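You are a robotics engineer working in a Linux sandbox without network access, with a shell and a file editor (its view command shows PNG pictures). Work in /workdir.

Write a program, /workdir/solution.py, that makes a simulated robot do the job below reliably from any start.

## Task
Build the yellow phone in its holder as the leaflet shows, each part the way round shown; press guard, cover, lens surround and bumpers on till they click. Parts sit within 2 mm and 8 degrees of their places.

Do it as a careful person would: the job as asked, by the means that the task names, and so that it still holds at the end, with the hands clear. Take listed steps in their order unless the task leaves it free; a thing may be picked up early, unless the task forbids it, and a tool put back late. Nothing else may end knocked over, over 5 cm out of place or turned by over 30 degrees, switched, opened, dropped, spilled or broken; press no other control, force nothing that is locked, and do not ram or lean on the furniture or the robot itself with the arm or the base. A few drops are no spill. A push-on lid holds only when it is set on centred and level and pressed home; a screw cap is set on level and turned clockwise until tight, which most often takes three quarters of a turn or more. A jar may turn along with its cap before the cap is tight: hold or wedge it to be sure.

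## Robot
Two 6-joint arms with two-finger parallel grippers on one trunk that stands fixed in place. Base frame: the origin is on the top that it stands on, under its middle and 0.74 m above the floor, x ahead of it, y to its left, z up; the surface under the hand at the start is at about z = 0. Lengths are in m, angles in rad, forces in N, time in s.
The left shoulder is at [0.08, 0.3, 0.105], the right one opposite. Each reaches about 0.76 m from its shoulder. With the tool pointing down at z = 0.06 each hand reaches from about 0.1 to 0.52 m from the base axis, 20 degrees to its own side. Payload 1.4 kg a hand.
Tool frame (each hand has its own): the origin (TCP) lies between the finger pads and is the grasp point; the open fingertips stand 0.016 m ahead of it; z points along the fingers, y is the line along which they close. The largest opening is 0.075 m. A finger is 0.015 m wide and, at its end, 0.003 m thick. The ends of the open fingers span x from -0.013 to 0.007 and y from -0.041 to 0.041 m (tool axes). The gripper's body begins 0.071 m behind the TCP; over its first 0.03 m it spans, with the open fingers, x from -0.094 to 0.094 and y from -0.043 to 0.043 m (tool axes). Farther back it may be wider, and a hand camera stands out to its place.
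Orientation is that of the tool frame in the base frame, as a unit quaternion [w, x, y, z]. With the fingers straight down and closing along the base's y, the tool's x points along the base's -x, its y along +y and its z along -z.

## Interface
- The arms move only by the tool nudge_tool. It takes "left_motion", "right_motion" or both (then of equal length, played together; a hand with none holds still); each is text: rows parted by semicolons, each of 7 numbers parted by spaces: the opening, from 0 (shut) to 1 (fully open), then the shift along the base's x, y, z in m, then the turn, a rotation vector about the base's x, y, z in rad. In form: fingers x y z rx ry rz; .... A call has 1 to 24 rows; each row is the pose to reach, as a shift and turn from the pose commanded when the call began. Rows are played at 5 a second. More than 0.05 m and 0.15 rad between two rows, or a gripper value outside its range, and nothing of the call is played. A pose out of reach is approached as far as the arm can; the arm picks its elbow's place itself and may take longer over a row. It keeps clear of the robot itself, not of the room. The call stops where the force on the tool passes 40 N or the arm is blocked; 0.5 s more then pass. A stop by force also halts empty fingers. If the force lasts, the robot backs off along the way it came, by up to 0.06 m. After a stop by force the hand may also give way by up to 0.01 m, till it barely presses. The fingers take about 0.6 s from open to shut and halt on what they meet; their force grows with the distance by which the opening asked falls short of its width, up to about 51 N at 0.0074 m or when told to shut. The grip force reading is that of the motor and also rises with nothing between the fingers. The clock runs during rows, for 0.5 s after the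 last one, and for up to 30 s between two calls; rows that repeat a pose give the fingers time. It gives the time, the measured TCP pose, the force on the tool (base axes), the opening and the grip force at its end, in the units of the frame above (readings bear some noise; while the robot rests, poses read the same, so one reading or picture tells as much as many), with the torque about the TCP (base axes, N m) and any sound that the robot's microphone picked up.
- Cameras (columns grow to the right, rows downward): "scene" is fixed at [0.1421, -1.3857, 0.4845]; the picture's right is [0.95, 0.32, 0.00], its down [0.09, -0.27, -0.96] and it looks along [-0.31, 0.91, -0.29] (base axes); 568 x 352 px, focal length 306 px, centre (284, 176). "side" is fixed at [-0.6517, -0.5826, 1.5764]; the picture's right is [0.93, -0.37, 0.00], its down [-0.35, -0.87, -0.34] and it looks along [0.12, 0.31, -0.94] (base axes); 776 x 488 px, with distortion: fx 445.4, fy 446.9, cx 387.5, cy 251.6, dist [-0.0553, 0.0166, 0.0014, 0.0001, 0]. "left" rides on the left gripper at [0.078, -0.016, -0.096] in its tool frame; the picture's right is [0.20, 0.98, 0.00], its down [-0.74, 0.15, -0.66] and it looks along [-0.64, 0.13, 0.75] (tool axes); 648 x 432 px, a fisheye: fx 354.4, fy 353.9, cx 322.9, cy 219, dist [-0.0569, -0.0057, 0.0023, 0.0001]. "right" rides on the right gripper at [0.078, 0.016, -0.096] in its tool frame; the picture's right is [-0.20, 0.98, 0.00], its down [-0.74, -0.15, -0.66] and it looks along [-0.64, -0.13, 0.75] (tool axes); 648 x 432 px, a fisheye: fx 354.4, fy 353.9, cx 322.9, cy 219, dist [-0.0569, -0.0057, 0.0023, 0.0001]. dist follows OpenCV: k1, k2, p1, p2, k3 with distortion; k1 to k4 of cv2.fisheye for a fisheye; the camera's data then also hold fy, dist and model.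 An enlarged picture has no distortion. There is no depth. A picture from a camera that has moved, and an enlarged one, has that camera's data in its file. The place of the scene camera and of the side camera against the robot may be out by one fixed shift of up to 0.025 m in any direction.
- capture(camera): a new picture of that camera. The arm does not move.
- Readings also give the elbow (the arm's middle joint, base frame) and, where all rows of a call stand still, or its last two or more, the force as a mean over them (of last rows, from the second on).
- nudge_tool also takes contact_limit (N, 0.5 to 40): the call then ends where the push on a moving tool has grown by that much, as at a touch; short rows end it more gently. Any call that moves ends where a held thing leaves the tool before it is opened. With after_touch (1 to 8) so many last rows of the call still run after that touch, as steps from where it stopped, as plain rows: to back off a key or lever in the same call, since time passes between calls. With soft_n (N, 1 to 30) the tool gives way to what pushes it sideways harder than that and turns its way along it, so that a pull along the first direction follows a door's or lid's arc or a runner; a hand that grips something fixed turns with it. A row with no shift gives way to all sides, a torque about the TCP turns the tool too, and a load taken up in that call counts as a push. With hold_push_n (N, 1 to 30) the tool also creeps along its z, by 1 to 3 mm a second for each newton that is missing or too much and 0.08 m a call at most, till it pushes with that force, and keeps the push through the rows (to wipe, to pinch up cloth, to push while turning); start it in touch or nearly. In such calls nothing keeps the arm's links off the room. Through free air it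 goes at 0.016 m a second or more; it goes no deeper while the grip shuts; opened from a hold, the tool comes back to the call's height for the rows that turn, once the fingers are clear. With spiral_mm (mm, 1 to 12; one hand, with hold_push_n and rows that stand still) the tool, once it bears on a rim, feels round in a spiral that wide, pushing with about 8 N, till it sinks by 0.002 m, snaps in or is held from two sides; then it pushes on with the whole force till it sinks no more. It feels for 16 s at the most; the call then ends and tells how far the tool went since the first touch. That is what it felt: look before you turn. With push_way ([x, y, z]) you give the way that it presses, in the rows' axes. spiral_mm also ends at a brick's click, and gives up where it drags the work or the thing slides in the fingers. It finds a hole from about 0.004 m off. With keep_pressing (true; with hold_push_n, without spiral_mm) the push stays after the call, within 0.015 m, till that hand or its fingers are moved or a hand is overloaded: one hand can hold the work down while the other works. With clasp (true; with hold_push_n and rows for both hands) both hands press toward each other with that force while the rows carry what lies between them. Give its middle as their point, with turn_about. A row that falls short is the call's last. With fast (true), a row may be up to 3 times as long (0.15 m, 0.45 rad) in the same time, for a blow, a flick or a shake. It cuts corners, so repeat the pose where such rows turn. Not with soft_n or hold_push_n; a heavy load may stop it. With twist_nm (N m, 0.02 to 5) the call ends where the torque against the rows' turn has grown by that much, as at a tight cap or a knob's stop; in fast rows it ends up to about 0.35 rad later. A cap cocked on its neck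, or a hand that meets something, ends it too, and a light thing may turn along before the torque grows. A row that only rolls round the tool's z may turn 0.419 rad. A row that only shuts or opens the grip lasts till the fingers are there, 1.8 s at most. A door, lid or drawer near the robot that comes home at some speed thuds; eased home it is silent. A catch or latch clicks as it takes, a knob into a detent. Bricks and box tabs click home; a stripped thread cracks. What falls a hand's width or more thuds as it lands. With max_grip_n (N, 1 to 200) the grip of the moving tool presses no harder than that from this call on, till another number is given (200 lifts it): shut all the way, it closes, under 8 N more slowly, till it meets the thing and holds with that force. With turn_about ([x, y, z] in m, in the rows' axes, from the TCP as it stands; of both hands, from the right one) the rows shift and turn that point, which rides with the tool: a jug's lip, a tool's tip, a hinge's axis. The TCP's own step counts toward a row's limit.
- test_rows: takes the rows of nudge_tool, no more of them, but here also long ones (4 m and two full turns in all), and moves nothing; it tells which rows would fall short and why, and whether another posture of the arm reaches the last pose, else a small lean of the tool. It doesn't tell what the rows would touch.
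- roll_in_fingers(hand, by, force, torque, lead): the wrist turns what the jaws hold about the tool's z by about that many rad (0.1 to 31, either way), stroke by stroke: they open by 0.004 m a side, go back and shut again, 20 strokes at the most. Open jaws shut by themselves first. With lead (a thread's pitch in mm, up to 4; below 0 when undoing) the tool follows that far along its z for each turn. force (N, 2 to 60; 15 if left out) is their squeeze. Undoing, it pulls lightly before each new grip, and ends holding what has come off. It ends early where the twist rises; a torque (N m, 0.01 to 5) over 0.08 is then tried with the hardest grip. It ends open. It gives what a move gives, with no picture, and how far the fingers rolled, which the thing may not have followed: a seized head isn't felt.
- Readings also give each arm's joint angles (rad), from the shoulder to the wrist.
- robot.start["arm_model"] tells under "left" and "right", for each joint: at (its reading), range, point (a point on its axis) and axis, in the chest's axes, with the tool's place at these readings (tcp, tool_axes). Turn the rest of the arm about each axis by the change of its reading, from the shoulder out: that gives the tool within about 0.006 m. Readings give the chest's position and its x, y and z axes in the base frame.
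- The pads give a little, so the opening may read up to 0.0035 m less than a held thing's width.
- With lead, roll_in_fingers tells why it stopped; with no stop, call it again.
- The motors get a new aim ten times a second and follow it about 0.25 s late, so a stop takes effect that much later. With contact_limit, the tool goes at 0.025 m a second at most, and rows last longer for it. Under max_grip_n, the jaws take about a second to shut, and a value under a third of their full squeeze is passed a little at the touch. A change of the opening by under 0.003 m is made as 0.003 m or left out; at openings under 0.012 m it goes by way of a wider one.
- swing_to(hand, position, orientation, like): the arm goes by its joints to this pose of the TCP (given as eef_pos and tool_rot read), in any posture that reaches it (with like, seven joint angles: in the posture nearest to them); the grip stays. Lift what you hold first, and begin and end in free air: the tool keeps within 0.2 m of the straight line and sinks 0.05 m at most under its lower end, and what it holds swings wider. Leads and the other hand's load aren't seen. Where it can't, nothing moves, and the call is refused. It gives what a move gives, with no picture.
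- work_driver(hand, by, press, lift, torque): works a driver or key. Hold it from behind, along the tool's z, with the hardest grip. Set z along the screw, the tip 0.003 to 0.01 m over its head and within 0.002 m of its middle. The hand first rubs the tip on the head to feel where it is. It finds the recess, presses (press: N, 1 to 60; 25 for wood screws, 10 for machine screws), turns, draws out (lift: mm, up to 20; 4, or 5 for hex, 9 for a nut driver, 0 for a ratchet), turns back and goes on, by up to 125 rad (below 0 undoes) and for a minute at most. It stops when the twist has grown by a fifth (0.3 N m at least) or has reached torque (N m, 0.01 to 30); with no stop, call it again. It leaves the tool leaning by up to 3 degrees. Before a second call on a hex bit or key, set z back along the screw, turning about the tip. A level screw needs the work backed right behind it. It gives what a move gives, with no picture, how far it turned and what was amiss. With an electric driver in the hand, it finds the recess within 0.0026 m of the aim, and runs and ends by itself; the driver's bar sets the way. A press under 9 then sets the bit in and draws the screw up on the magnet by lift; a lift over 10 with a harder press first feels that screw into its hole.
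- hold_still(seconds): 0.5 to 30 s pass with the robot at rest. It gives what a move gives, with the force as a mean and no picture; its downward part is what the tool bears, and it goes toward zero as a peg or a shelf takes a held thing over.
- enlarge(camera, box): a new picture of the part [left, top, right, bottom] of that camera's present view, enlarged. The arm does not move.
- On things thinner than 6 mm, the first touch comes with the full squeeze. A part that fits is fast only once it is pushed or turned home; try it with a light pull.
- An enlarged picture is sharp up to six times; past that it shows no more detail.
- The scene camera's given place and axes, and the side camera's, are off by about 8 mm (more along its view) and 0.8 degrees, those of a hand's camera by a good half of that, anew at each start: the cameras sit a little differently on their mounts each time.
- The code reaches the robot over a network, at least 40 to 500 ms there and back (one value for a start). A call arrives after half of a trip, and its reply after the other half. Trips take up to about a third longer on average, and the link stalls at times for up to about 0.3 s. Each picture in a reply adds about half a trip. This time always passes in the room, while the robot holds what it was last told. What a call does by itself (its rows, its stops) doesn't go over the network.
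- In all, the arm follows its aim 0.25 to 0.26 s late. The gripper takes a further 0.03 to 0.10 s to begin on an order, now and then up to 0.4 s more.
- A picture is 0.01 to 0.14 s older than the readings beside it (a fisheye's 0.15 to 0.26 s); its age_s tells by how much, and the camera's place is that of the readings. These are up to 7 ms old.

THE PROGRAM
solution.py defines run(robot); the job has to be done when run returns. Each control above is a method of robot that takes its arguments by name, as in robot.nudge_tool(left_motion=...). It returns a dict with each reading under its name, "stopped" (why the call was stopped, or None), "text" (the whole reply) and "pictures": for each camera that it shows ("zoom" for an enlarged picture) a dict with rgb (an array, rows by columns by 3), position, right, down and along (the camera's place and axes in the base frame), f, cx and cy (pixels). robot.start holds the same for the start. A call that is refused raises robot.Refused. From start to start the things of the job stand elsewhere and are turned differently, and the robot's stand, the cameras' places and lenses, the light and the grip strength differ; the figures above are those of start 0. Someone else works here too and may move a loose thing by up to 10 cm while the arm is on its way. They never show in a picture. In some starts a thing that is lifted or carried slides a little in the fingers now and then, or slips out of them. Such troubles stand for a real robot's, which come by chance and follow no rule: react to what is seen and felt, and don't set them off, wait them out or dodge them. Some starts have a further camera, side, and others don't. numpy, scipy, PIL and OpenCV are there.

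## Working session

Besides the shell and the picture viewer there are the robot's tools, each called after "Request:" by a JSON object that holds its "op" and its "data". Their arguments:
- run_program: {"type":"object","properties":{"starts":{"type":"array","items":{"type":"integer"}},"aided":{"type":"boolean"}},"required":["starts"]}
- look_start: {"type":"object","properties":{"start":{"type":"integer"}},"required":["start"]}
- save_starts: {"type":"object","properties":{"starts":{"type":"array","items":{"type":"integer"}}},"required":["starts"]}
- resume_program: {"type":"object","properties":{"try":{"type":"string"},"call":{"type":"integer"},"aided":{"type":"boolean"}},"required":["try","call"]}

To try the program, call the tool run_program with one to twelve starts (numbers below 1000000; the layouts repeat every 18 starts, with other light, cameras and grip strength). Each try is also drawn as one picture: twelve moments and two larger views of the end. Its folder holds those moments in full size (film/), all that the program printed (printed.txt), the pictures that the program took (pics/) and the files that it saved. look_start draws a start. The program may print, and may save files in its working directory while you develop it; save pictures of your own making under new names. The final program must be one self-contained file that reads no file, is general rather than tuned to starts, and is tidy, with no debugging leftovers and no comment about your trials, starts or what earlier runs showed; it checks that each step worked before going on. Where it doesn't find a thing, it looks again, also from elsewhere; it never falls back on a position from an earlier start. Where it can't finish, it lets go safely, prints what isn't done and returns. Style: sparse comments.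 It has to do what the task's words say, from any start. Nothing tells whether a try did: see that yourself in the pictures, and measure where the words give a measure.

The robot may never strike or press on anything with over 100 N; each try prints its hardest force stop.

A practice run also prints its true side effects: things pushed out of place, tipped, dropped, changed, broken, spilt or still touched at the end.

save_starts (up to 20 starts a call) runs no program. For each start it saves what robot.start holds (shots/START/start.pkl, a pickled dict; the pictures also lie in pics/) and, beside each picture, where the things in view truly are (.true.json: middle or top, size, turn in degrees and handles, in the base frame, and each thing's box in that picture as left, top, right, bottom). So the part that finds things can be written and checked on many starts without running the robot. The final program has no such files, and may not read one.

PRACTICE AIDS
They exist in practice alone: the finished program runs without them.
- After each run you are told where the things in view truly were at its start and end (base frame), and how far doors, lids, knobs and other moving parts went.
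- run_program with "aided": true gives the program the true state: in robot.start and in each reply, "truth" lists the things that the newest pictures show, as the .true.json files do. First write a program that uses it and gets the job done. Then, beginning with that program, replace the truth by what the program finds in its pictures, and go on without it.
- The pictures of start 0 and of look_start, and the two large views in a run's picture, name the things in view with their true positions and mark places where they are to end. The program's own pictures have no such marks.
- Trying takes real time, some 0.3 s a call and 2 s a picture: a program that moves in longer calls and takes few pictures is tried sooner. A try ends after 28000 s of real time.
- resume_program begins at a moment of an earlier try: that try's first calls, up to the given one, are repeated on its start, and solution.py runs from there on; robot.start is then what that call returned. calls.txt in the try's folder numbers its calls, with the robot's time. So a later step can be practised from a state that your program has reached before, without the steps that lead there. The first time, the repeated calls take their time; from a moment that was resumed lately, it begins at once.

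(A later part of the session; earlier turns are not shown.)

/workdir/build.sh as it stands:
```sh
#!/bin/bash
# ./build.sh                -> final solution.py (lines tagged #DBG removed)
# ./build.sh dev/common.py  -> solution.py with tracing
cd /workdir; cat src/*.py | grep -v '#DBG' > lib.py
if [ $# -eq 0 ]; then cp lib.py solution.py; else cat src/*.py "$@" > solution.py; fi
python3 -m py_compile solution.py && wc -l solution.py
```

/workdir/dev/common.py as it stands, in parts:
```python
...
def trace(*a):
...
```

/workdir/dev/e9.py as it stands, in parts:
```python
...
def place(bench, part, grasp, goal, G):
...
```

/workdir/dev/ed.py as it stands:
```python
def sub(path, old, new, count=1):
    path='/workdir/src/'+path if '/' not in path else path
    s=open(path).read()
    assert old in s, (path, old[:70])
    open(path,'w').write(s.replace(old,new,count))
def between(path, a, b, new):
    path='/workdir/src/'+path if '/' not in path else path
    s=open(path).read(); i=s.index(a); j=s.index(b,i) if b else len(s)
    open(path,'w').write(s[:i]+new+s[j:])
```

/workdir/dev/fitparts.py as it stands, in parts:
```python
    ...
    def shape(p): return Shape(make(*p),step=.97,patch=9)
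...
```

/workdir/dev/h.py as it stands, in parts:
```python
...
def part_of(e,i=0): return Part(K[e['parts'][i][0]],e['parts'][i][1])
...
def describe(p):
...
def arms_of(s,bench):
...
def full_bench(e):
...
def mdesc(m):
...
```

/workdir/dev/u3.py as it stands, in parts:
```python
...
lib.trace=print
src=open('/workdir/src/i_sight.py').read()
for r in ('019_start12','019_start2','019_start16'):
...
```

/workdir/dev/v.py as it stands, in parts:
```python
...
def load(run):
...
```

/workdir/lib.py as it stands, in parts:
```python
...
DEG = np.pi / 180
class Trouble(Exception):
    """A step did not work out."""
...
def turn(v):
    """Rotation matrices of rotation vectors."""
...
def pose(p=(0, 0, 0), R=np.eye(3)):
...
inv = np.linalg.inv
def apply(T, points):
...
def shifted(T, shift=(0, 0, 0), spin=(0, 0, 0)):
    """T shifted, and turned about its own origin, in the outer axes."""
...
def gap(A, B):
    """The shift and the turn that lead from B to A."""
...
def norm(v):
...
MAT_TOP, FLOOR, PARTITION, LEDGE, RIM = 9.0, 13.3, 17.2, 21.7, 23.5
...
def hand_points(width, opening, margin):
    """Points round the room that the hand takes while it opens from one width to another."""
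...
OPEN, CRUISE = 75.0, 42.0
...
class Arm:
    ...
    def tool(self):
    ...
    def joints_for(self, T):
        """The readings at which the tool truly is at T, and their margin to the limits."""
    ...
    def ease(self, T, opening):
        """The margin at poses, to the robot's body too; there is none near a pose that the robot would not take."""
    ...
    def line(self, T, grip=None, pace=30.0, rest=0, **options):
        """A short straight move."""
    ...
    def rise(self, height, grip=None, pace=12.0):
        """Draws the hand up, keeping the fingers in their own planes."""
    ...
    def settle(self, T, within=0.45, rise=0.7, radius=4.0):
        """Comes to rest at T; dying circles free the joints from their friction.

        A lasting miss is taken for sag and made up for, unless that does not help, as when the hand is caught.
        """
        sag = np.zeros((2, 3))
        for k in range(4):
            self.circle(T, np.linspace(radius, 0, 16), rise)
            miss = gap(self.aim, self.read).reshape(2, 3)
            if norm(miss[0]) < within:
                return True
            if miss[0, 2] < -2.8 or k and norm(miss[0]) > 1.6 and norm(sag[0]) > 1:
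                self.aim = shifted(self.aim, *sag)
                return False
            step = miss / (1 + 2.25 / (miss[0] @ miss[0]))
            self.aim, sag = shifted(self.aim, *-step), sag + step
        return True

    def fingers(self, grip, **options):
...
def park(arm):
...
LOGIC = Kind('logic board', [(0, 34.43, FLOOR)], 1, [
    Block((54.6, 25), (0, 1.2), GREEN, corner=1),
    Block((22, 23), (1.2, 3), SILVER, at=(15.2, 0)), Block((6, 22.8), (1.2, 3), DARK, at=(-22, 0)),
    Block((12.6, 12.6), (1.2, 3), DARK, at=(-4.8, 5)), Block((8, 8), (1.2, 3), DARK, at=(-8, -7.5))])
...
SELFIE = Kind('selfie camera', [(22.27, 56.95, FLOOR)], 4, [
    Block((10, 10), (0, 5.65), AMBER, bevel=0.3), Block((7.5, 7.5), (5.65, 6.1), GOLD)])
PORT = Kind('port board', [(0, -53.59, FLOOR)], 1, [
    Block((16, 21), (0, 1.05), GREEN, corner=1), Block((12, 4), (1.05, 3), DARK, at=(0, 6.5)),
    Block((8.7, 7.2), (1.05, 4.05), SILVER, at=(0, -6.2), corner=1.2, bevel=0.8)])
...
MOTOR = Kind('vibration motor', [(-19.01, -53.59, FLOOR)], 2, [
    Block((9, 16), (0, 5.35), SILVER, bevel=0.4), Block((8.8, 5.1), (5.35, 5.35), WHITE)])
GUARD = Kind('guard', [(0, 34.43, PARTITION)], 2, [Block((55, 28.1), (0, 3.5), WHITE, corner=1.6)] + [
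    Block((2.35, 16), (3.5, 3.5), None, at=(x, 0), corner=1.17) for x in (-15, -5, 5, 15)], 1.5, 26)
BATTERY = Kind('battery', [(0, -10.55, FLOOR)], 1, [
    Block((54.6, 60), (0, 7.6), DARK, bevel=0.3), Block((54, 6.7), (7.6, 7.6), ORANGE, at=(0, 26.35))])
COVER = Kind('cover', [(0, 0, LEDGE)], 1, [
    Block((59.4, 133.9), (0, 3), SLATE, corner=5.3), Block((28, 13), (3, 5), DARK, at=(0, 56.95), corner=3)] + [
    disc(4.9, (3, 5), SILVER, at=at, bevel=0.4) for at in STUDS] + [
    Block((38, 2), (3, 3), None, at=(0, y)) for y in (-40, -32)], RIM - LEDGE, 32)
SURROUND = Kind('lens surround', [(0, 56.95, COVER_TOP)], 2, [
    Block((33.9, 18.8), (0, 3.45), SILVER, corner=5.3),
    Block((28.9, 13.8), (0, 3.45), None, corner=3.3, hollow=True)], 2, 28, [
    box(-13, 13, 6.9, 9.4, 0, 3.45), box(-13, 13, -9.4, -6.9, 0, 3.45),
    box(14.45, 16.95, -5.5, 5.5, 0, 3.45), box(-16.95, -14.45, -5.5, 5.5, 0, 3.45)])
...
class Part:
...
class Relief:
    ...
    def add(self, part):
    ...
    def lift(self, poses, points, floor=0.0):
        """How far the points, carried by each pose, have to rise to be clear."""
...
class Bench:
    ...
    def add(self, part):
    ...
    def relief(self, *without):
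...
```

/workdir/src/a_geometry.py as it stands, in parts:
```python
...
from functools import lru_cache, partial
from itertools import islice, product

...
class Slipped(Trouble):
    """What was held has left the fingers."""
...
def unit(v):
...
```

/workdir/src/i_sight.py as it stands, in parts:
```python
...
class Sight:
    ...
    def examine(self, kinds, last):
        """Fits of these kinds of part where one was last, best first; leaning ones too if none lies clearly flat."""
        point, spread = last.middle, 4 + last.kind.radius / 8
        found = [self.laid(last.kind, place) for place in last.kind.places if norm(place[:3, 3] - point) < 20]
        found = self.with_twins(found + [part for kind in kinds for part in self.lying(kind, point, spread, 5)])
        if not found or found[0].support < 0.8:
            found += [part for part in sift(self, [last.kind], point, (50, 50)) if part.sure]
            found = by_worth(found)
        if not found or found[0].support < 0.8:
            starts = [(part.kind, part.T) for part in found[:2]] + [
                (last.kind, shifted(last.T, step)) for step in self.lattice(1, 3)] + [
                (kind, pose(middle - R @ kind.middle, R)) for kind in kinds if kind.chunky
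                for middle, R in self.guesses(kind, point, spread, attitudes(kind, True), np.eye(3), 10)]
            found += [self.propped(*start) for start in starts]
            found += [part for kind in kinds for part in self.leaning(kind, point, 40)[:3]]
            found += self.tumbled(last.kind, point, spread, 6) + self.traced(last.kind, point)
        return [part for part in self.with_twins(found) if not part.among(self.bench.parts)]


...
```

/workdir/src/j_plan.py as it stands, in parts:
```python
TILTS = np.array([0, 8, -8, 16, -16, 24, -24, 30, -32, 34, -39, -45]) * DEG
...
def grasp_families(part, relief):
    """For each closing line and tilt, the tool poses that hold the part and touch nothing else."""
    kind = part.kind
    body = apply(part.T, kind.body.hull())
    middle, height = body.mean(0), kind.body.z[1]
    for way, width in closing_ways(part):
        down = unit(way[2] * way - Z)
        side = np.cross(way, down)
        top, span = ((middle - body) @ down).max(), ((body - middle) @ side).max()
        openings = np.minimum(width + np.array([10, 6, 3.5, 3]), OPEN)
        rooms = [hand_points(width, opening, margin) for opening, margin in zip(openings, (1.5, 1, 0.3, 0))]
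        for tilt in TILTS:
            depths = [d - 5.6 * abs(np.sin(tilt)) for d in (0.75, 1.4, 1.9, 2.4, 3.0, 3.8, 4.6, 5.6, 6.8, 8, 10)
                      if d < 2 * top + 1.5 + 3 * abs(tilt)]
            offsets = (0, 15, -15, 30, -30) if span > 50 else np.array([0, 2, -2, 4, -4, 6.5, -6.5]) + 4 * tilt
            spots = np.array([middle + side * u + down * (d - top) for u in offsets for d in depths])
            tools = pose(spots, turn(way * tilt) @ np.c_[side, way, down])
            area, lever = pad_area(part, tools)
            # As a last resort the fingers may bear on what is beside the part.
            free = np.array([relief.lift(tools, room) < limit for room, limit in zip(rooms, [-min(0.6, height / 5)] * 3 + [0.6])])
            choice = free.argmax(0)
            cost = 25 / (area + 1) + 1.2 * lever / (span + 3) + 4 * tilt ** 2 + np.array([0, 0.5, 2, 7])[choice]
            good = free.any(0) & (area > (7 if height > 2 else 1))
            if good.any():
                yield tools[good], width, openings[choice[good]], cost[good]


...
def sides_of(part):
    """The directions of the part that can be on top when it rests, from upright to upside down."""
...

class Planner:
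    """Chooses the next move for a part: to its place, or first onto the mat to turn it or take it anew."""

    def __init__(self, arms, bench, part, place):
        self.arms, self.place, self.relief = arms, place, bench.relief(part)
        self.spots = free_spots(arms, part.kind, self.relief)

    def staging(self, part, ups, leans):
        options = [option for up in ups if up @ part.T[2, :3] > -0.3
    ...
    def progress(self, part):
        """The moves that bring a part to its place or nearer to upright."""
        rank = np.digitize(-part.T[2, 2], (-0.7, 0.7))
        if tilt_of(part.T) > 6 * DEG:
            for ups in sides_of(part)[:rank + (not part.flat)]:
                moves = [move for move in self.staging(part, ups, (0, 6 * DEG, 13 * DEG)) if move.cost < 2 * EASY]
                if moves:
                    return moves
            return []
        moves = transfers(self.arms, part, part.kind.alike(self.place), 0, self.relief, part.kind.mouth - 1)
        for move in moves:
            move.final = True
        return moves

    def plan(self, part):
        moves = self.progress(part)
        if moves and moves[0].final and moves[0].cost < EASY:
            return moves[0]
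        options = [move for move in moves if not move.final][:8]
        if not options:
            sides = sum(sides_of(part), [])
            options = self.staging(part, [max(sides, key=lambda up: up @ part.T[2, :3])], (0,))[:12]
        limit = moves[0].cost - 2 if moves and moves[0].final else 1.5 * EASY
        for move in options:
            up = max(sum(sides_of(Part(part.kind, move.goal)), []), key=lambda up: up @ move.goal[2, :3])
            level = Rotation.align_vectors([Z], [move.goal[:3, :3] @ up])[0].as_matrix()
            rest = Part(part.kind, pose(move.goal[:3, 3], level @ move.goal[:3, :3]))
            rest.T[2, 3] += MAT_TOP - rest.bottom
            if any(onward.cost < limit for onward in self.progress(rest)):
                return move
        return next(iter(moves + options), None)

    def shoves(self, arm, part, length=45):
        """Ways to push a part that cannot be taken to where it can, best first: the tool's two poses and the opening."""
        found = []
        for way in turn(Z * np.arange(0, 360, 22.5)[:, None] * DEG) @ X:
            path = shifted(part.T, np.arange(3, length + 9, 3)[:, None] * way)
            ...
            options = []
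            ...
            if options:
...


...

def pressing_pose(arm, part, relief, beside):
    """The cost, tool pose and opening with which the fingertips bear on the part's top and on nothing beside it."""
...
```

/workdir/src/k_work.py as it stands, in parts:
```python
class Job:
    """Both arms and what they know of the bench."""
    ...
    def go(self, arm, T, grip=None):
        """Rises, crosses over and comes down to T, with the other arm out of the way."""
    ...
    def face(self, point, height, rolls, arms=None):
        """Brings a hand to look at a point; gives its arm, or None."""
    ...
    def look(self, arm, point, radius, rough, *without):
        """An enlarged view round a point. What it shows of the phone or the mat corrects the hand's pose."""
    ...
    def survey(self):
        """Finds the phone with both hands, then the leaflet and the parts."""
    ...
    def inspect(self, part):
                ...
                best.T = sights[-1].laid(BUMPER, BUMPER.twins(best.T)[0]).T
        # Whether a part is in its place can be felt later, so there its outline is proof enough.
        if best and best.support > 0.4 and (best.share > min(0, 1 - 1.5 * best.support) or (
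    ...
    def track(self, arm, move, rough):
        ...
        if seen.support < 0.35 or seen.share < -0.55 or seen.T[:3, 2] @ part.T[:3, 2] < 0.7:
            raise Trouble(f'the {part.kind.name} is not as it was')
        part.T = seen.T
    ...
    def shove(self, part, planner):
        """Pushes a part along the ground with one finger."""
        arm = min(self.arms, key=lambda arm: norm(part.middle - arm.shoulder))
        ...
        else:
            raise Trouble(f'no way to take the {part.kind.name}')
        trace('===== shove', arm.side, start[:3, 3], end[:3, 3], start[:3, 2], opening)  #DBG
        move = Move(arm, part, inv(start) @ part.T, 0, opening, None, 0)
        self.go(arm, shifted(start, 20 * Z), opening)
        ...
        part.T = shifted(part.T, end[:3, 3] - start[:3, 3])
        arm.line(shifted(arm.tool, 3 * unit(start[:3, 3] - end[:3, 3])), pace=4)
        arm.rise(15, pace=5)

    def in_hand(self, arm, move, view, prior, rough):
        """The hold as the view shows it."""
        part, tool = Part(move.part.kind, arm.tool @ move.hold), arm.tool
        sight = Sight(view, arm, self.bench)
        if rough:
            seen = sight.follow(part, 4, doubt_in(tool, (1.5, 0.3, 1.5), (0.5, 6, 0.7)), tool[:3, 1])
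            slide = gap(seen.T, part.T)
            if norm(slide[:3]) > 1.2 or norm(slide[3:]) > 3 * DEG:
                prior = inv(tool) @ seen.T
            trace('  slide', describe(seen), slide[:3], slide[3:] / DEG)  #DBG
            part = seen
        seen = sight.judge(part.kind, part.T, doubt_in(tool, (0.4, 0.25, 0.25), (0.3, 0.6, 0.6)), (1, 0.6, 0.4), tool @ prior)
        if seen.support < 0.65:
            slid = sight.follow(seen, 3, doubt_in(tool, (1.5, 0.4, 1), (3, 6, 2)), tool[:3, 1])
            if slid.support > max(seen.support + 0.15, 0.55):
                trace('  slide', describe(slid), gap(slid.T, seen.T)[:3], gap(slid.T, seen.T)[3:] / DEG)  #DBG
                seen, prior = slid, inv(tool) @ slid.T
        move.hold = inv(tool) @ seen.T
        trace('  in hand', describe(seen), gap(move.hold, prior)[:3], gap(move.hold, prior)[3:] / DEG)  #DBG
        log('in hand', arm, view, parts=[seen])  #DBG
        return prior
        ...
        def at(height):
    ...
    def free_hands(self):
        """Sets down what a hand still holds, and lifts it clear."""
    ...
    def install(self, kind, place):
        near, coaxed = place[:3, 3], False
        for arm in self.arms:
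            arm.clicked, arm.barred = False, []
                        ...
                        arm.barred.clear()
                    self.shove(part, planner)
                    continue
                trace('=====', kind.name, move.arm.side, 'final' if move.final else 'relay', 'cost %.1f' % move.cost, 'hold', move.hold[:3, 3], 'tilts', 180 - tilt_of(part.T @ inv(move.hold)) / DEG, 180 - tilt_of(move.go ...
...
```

View /workdir/pics/a.jpg

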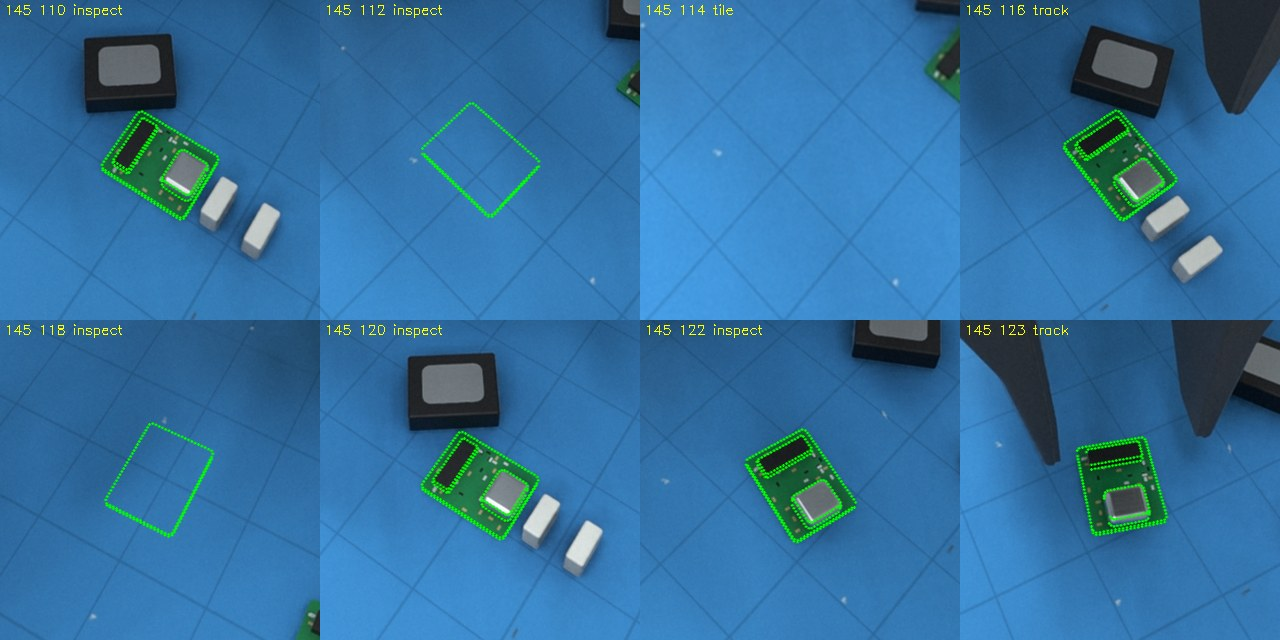

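```bash
cd /workdir; python3 - <<'E'
import sys; sys.path[:0]=['dev']
from ed import *
sub('j_plan.py','[-min(0.6, height / 5)] * 3 + [0.6]','[-min(0.6, height / 5)] * 3 + [min(1, height / 3)]')
sub('j_plan.py','''class Planner:''','''def levelled(part, ground):
    """The part as it comes to rest on level ground of that height."""
    R = part.T[:3, :3]
    up = max(sum(sides_of(part), []), key=lambda up: up @ R[2])
    R = Rotation.align_vectors([Z], [R @ up])[0].as_matrix() @ R
    rest = Part(part.kind, pose(part.middle - R @ part.kind.middle, R))
    rest.T[2, 3] += ground - rest.bottom
    return rest


class Planner:''')
between('j_plan.py','''        for move in options:
            up = max(''','''                return move
        return next(iter(moves''','''        for move in options:
            if any(onward.cost < limit for onward in self.progress(levelled(Part(part.kind, move.goal), MAT_TOP))):
''')
between('j_plan.py','    def shoves(self','def pressing_pose','''    def shoves(self, arm, part):
        """Ways to push a part that cannot be taken to where it can, best first: the tool's two poses and the opening."""
        found = []
        yaw = np.arctan2(part.T[1, 0], part.T[0, 0])
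        for way in turn(Z * (yaw + np.arange(0, 360, 22.5)[:, None] * DEG)) @ X:
            lifts = self.relief.lift(shifted(part.T, np.arange(0, 54, 3)[:, None] * way), part.kind.shape.faces[:, :3])
            length = 3 * np.r_[lifts > max(lifts[0], 0) + 0.7, True].argmax() - 9
            options = []
            for tools, opening in strokes(part, way, length, self.relief) if length > 10 else []:
                q, margins = arm.joints_for(tools)
                room = arm.chain.room(q, opening).min()
                if margins.min() > 0.05 and room > -10:
                    options.append((8 * (1 + tools[0, 2, 2]) - min(room, 20) / 3, tools, opening))
            if options:
                moved = Part(part.kind, shifted(part.T, length * way))
                ground = self.relief.at(apply(moved.T, part.kind.shape.faces[:, :3]))
                onward = self.plan(levelled(moved, ground.max()))
                extra = (onward.cost if onward else 25) + abs(ground - MAT_TOP).mean() + np.ptp(ground) - length / 8
                found += [(cost + extra, *rest) for cost, *rest in options]
        return [option[1:] for option in sorted(found, key=lambda option: option[0])]


def strokes(part, way, length, relief):
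    """First and last poses in which the hind one of the open fingers pushes a part along the ground."""
    hull, side = apply(part.T, part.kind.body.hull()), np.cross(way, Z)
    rear, span = (hull @ way).min(), np.ptp(hull @ way) + 8
    top = hull[hull @ way < rear + 3, 2].max()
    for opening, sign, tilt in product((OPEN, span) if span <= OPEN else (), (1, -1), TILTS):
        R = turn(way * sign * tilt) @ np.c_[-sign * side, sign * way, -Z]
        spot = way * (rear - 3 + opening / 2) + side * (part.middle @ side)
        tools = pose(spot + np.arange(-2, length + 2, 2)[:, None] * way - R[:, 0] * np.sign(-R[2, 0].round(2)) * 2, R)
        level = relief.lift(tools, hand_points(opening - 2, opening, 1)).max()
        if level - 6.6 * abs(R[2, 0]) < top - 0.9:
            yield shifted(tools[[1, -1]], (level - 1) * Z), opening


''')
sub('i_sight.py','[last.kind], point, (50, 50)) if part.sure]','[last.kind], point, (100, 100)) if part.sure]')
sub('k_work.py','''        # Whether a part is in its place can be felt later''','''        if best:
            ground = self.bench.relief().at(apply(best.T, best.kind.shape.faces[:, :3]))
            rest = levelled(best, ground.max())
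            if np.ptp(ground) < 0.1 and (abs(gap(rest.T, best.T)[2:5]) < (1.5, 2.5 * DEG, 2.5 * DEG)).all():
                best.T = rest.T
        # Whether a part is in its place can be felt later''')
sub('k_work.py','''            raise Trouble(f'the {part.kind.name} is not as it was')''','''            arm.barred.append(part.T @ inv(move.hold))
            raise Trouble(f'the {part.kind.name} is not as it was')''')
E
./build.sh; cat > /tmp/t41.py <<'E'
import sys; sys.path[:0]=['/workdir','/workdir/dev']
from h import *
for run,idx in [a.split(':') for a in sys.argv[1:]]:
    L=load(run); s=int(run.split('start')[1])
    for i in idx.split(','):
        e=L[int(i)]; b=full_bench(e); p=part_of(e); b.parts=[q for q in b.parts if q.kind is not p.kind or q.seated]; b.add(p); arms=arms_of(s,b)
        t=time.time(); pl=Planner(arms,b,p,p.kind.places[0]); m=pl.plan(p)
        print(run,i,describe(p),len(list(grasp_families(p,pl.relief))),mdesc(m),'%.0f s'%(time.time()-t))
        arm=min(arms, key=lambda arm: norm(p.middle - arm.shoulder)); t=time.time(); S=pl.shoves(arm,p); print('  shoves',len(S),'%.0f s'%(time.time()-t))
        for (a,c),o in S[:2]: print('     ',a[:3,3],c[:3,3],a[:3,2],o)
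E
python3 /tmp/t41.py 037_start148:85 037_start153:243 037_start154:242 037_start145:110 037_start150:93 037_start146:96
```

```text
2254 solution.py
037_start148 85 selfie  [20.6 56.8 18.2] t90 y-92 w0 sh0.00 su0.00 2 l r c12.9 t0/0 hold [-2.8  0.   2.6] open 13.0 goal [-82. -21.  14.] 1 s
  shoves 4 1 s
      [21.27 27.23 26.65] [ 19.88 -18.75  26.65] [ 0.63 -0.02 -0.78] 75.0
      [22.13 55.71 26.65] [20.74  9.74 26.65] [ 0.63 -0.02 -0.78] 18.002231196664226
037_start153 243 cover [56.8  5.1 19.3] t16 y0 w0 sh0.00 su0.00 7 none 0 s
  shoves 20 1 s
      [61.96  7.05 23.42] [107.96   7.24  23.42] [-0.    0.14 -0.99] 75.0
      [57.48  7.03 23.42] [103.48   7.23  23.42] [-0.    0.14 -0.99] 66.05666076098956
037_start154 242 cover [39.7  4.4 22.9] t24 y0 w0 sh0.00 su0.00 0 none 0 s
  shoves 0 0 s
037_start145 110 port bo [  -3.2 -149.3   11.1] t0 y1 w0 sh0.00 su0.00 5 r r c12.7 t0/0 hold [-6.5  0.  -0.3] open 19.0 goal [  62. -152.    9.] 1 s
  shoves 14 11 s
      [ -17.54 -132.71    8.92] [ -50.71 -100.85    8.92] [ 0.1   0.1  -0.99] 75.0
      [  -2.51 -147.14    8.92] [ -35.69 -115.28    8.92] [ 0.1   0.1  -0.99] 33.334571520881326
037_start150 93 logic b [-11.9 155.9  10.3] t1 y-54 w0 sh0.00 su0.00 2 l r c15.3 t1/1 hold [-6.5  0.   0.3] open 28.0 goal [-100.  -12.    9.] 1 s
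  shoves 250 49 s
      [ -7.75 153.37   8.  ] [ 31.66 129.64   8.  ] [ 0.  0. -1.] 75.0
      [ -7.75 153.37   8.  ] [ 31.66 129.64   8.  ] [ 0.  0. -1.] 75.0
037_start146 96 earpiec [-23.1  57.3  16.1] t180 y180 w0 sh0.00 su0.00 0 none 1 s
  shoves 0 0 s
```

```bash
cd /workdir; python3 - <<'E'
import sys; sys.path[:0]=['dev']
from ed import *
sub('k_work.py','''        """Pushes a part along the ground with one finger."""''','''        """Pushes a part along the ground with one finger, if there is a way to."""''')
sub('k_work.py','''        else:
            raise Trouble(f'no way to take the {part.kind.name}')
''','''        else:
            return False
''')
sub('k_work.py','''        arm.line(shifted(arm.tool, 3 * unit(start[:3, 3] - end[:3, 3])), pace=4)
        arm.rise(15, pace=5)
''','''        arm.line(shifted(arm.tool, 3 * unit(start[:3, 3] - end[:3, 3])), pace=4)
        arm.rise(15, pace=5)
        return True

    def drag(self, part, angle):
        """Draws a part along under the shut fingertips, at an angle to the way onto the phone."""
        way = turn(Z * angle) @ unit(np.clip(part.middle, -35 * Y, 35 * Y) - part.middle * (1, 1, 0) + 1e-6 * X)
        hull, step = apply(part.T, part.kind.body.hull()), min(2 * part.kind.radius, 40) * way
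        lead = 0.3 * part.middle + 0.7 * hull[hull @ way > (hull @ way).max() - 3].mean(0)
        ground = self.bench.relief(part).at(apply(part.T, part.kind.shape.faces[:, :3]) + step).max()
        if not (arm := self.face(lead, 55, (0, 0.7, -0.7))):
            raise Trouble(f'no way to take the {part.kind.name}')
        trace('===== shove drag', arm.side, lead, step)  #DBG
        self.look(arm, lead, 60, True)
        top = pose(np.r_[lead[:2], hull[:, 2].max() + 4], arm.tool[:3, :3])
        arm.fingers(0)
        arm.settle(top, 1)
        top[2, 3] = min(lead[2], ground + part.kind.body.z[1]) - 4
        arm.line(top, pace=3, rest=1)
        arm.line(shifted(top, step), pace=4, rest=1)
        part.T = shifted(part.T, step / 2)
        arm.rise(20, pace=5)
''')
sub('k_work.py','''        near, coaxed = place[:3, 3], False
''','''        near, coaxed, angles = place[:3, 3], False, count(0, 2.4)
''')
sub('k_work.py','''                    self.shove(part, planner)
''','''                    if not self.shove(part, planner):
                        self.drag(part, next(angles))
''')
sub('a_geometry.py','import islice','import count, islice')
E
head -16 src/a_geometry.py; grep -n "\bcount\b" src/*.py | cut -c1-110
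cat > dev/e38.py <<'E'


import zlib
class Spy:
    def __init__(s, r): s._r, s.start, s.Refused = r, r.start, r.Refused
    def __getattr__(s, n):
        def call(**k):
            r = getattr(s._r, n)(**k)
            if r.get('truth'): TRUTH[0] = r['truth']
            return r
        return call
DUE = [0]
_insert = Job.insert
def _drop_insert(self, move):
    if not DUE[0]:
        return _insert(self, move)
    DUE[0] -= 1
    arm, kind = move.arm, move.part.kind
    for _ in range(50):
        if kind.radius > 20:
            side = RNG.choice([1, 1, -1])
            p = np.array([side * RNG.uniform(25, 58), RNG.uniform(-45, 45) * (0.4 if kind is COVER else 1), 0])
            if RNG.random() < 0.25 and kind is not COVER: p = np.array([RNG.uniform(-25, 25), RNG.choice([1, -1]) * RNG.uniform(62, 90), 0])
        else:
            p = np.array([RNG.uniform(-45, 45), RNG.uniform(-80, 80), 0]) if RNG.random() < 0.5 else move.goal[:3, 3] * (1, 1, 0) + RNG.normal(0, 7, 3) * (1, 1, 0)
        T = pose(p + Z * RNG.uniform(32, 45), turn(Z * RNG.normal(0, 0.25)) @ move.goal[:3, :3]) @ inv(move.hold)
        if arm.ease(T[None], 60)[0] > 0.05: break
    self.go(arm, T)
    trace('DROP', kind.name, p)
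    part = move.part; part.T = arm.tool @ move.hold; arm.load = None
    arm.fingers(min(move.width + 6, OPEN), max_grip_n=200); arm.fingers(arm.grip)
    raise Slipped(part)
Job.insert = _drop_insert
def _run(robot):
    global RNG
    RNG = np.random.default_rng(zlib.crc32(repr(robot.start['left_joint angles']).encode() + robot.start['pictures']['left']['rgb'].tobytes()))
    job = Job(Spy(robot)); job.survey()
    for kind, n in ((LOGIC, 2), (SELFIE, 1), (PORT, 2), (MOTOR, 2), (GUARD, 2), (BATTERY, 2), (COVER, 2), (SURROUND, 2)):
        DUE[0] = n
        try:
            job.install(kind, kind.places[0])
        except Lost as e:
            trace('LOST', e); print('LOST', e); DUE[0] = 0
    job.free_hands(); [park(a) for a in job.arms]
E
./build.sh dev/common.py dev/e38.py
```

```text
"""Builds the yellow phone. Lengths are in mm and poses are 4 x 4 matrices.

Work axes: the origin lies on the table under the phone's middle, y points to its camera end.
Tool axes: the robot's, with the origin moved to the very end of the fingers.
"""
from functools import lru_cache, partial
from itertools import count, islice, product

import cv2
import numpy as np
from scipy.optimize import least_squares
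from scipy.spatial import ConvexHull
from scipy.spatial.transform import Rotation

X, Y, Z = np.eye(3)
DOWN = np.diag([-1.0, 1.0, -1.0])
src/a_geometry.py:7:from itertools import count, islice, product
src/c_view.py:93:        self.T, self.support, self.count, self.information = T, 0.0, 0, np.zeros((6, 6))
src/c_view.py:115:            self.count = int(met.sum())
src/f_locate.py:63:        fit, arm.base = max(fits, key=lambda f: f[0].count)
src/f_locate.py:64:        if fingers_found and fit.support > 0.7 and fit.count > 150:
src/i_sight.py:184:        part.worth = colour - 0.8 * misplaced + 2.5 * fit.count * kind.step * (2 * fit.supp
src/i_sight.py:361:    steps, count = 0, 0
src/i_sight.py:367:        count += seen
src/i_sight.py:368:    steps = (steps - 0.1 * count) / np.maximum(count, 1)
src/j_plan.py:49:    count = on.sum(1)
src/j_plan.py:50:    return count * (0.2 if part.kind.symmetry else 0.5), norm(
src/j_plan.py:51:        (points * on[..., None]).sum(1) / np.maximum(count, 1)[:, None] * (1, 1, 0.3))
src/j_plan.py:87:    """The best move to each goal that can be reached, cheapest first. Drops over slack count
src/k_work.py:55:        trace('  rig %.2f' % fit.support, fit.count, gap(fit.T, arm.tool)[:3], gap(fit.T, arm
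src/k_work.py:56:        arm.height_known = fit.count > 30 and fit.support > 0.4 and fit.covariance[2, 2] < 0.
src/k_work.py:57:        if fit.count > 30 and fit.support > 0.4:
src/k_work.py:58:            if rough and fit.count > 80 and len(arm.sightings) < 30:
src/k_work.py:452:        near, coaxed, angles = place[:3, 3], False, count(0, 2.4)
2392 solution.py
```

```bash
cd /workdir; python3 - <<'E'
import sys; sys.path[:0]=['dev']
from ed import *
sub('a_geometry.py','import count, islice','import islice')
sub('k_work.py','near, coaxed, angles = place[:3, 3], False, count(0, 2.4)','near, coaxed, angle = place[:3, 3], False, 0')
sub('k_work.py','''                        self.drag(part, next(angles))
''','''                        self.drag(part, angle)
                        angle += 2.4
''')
E
./build.sh dev/common.py dev/e38.py
```

```text
2393 solution.py
```

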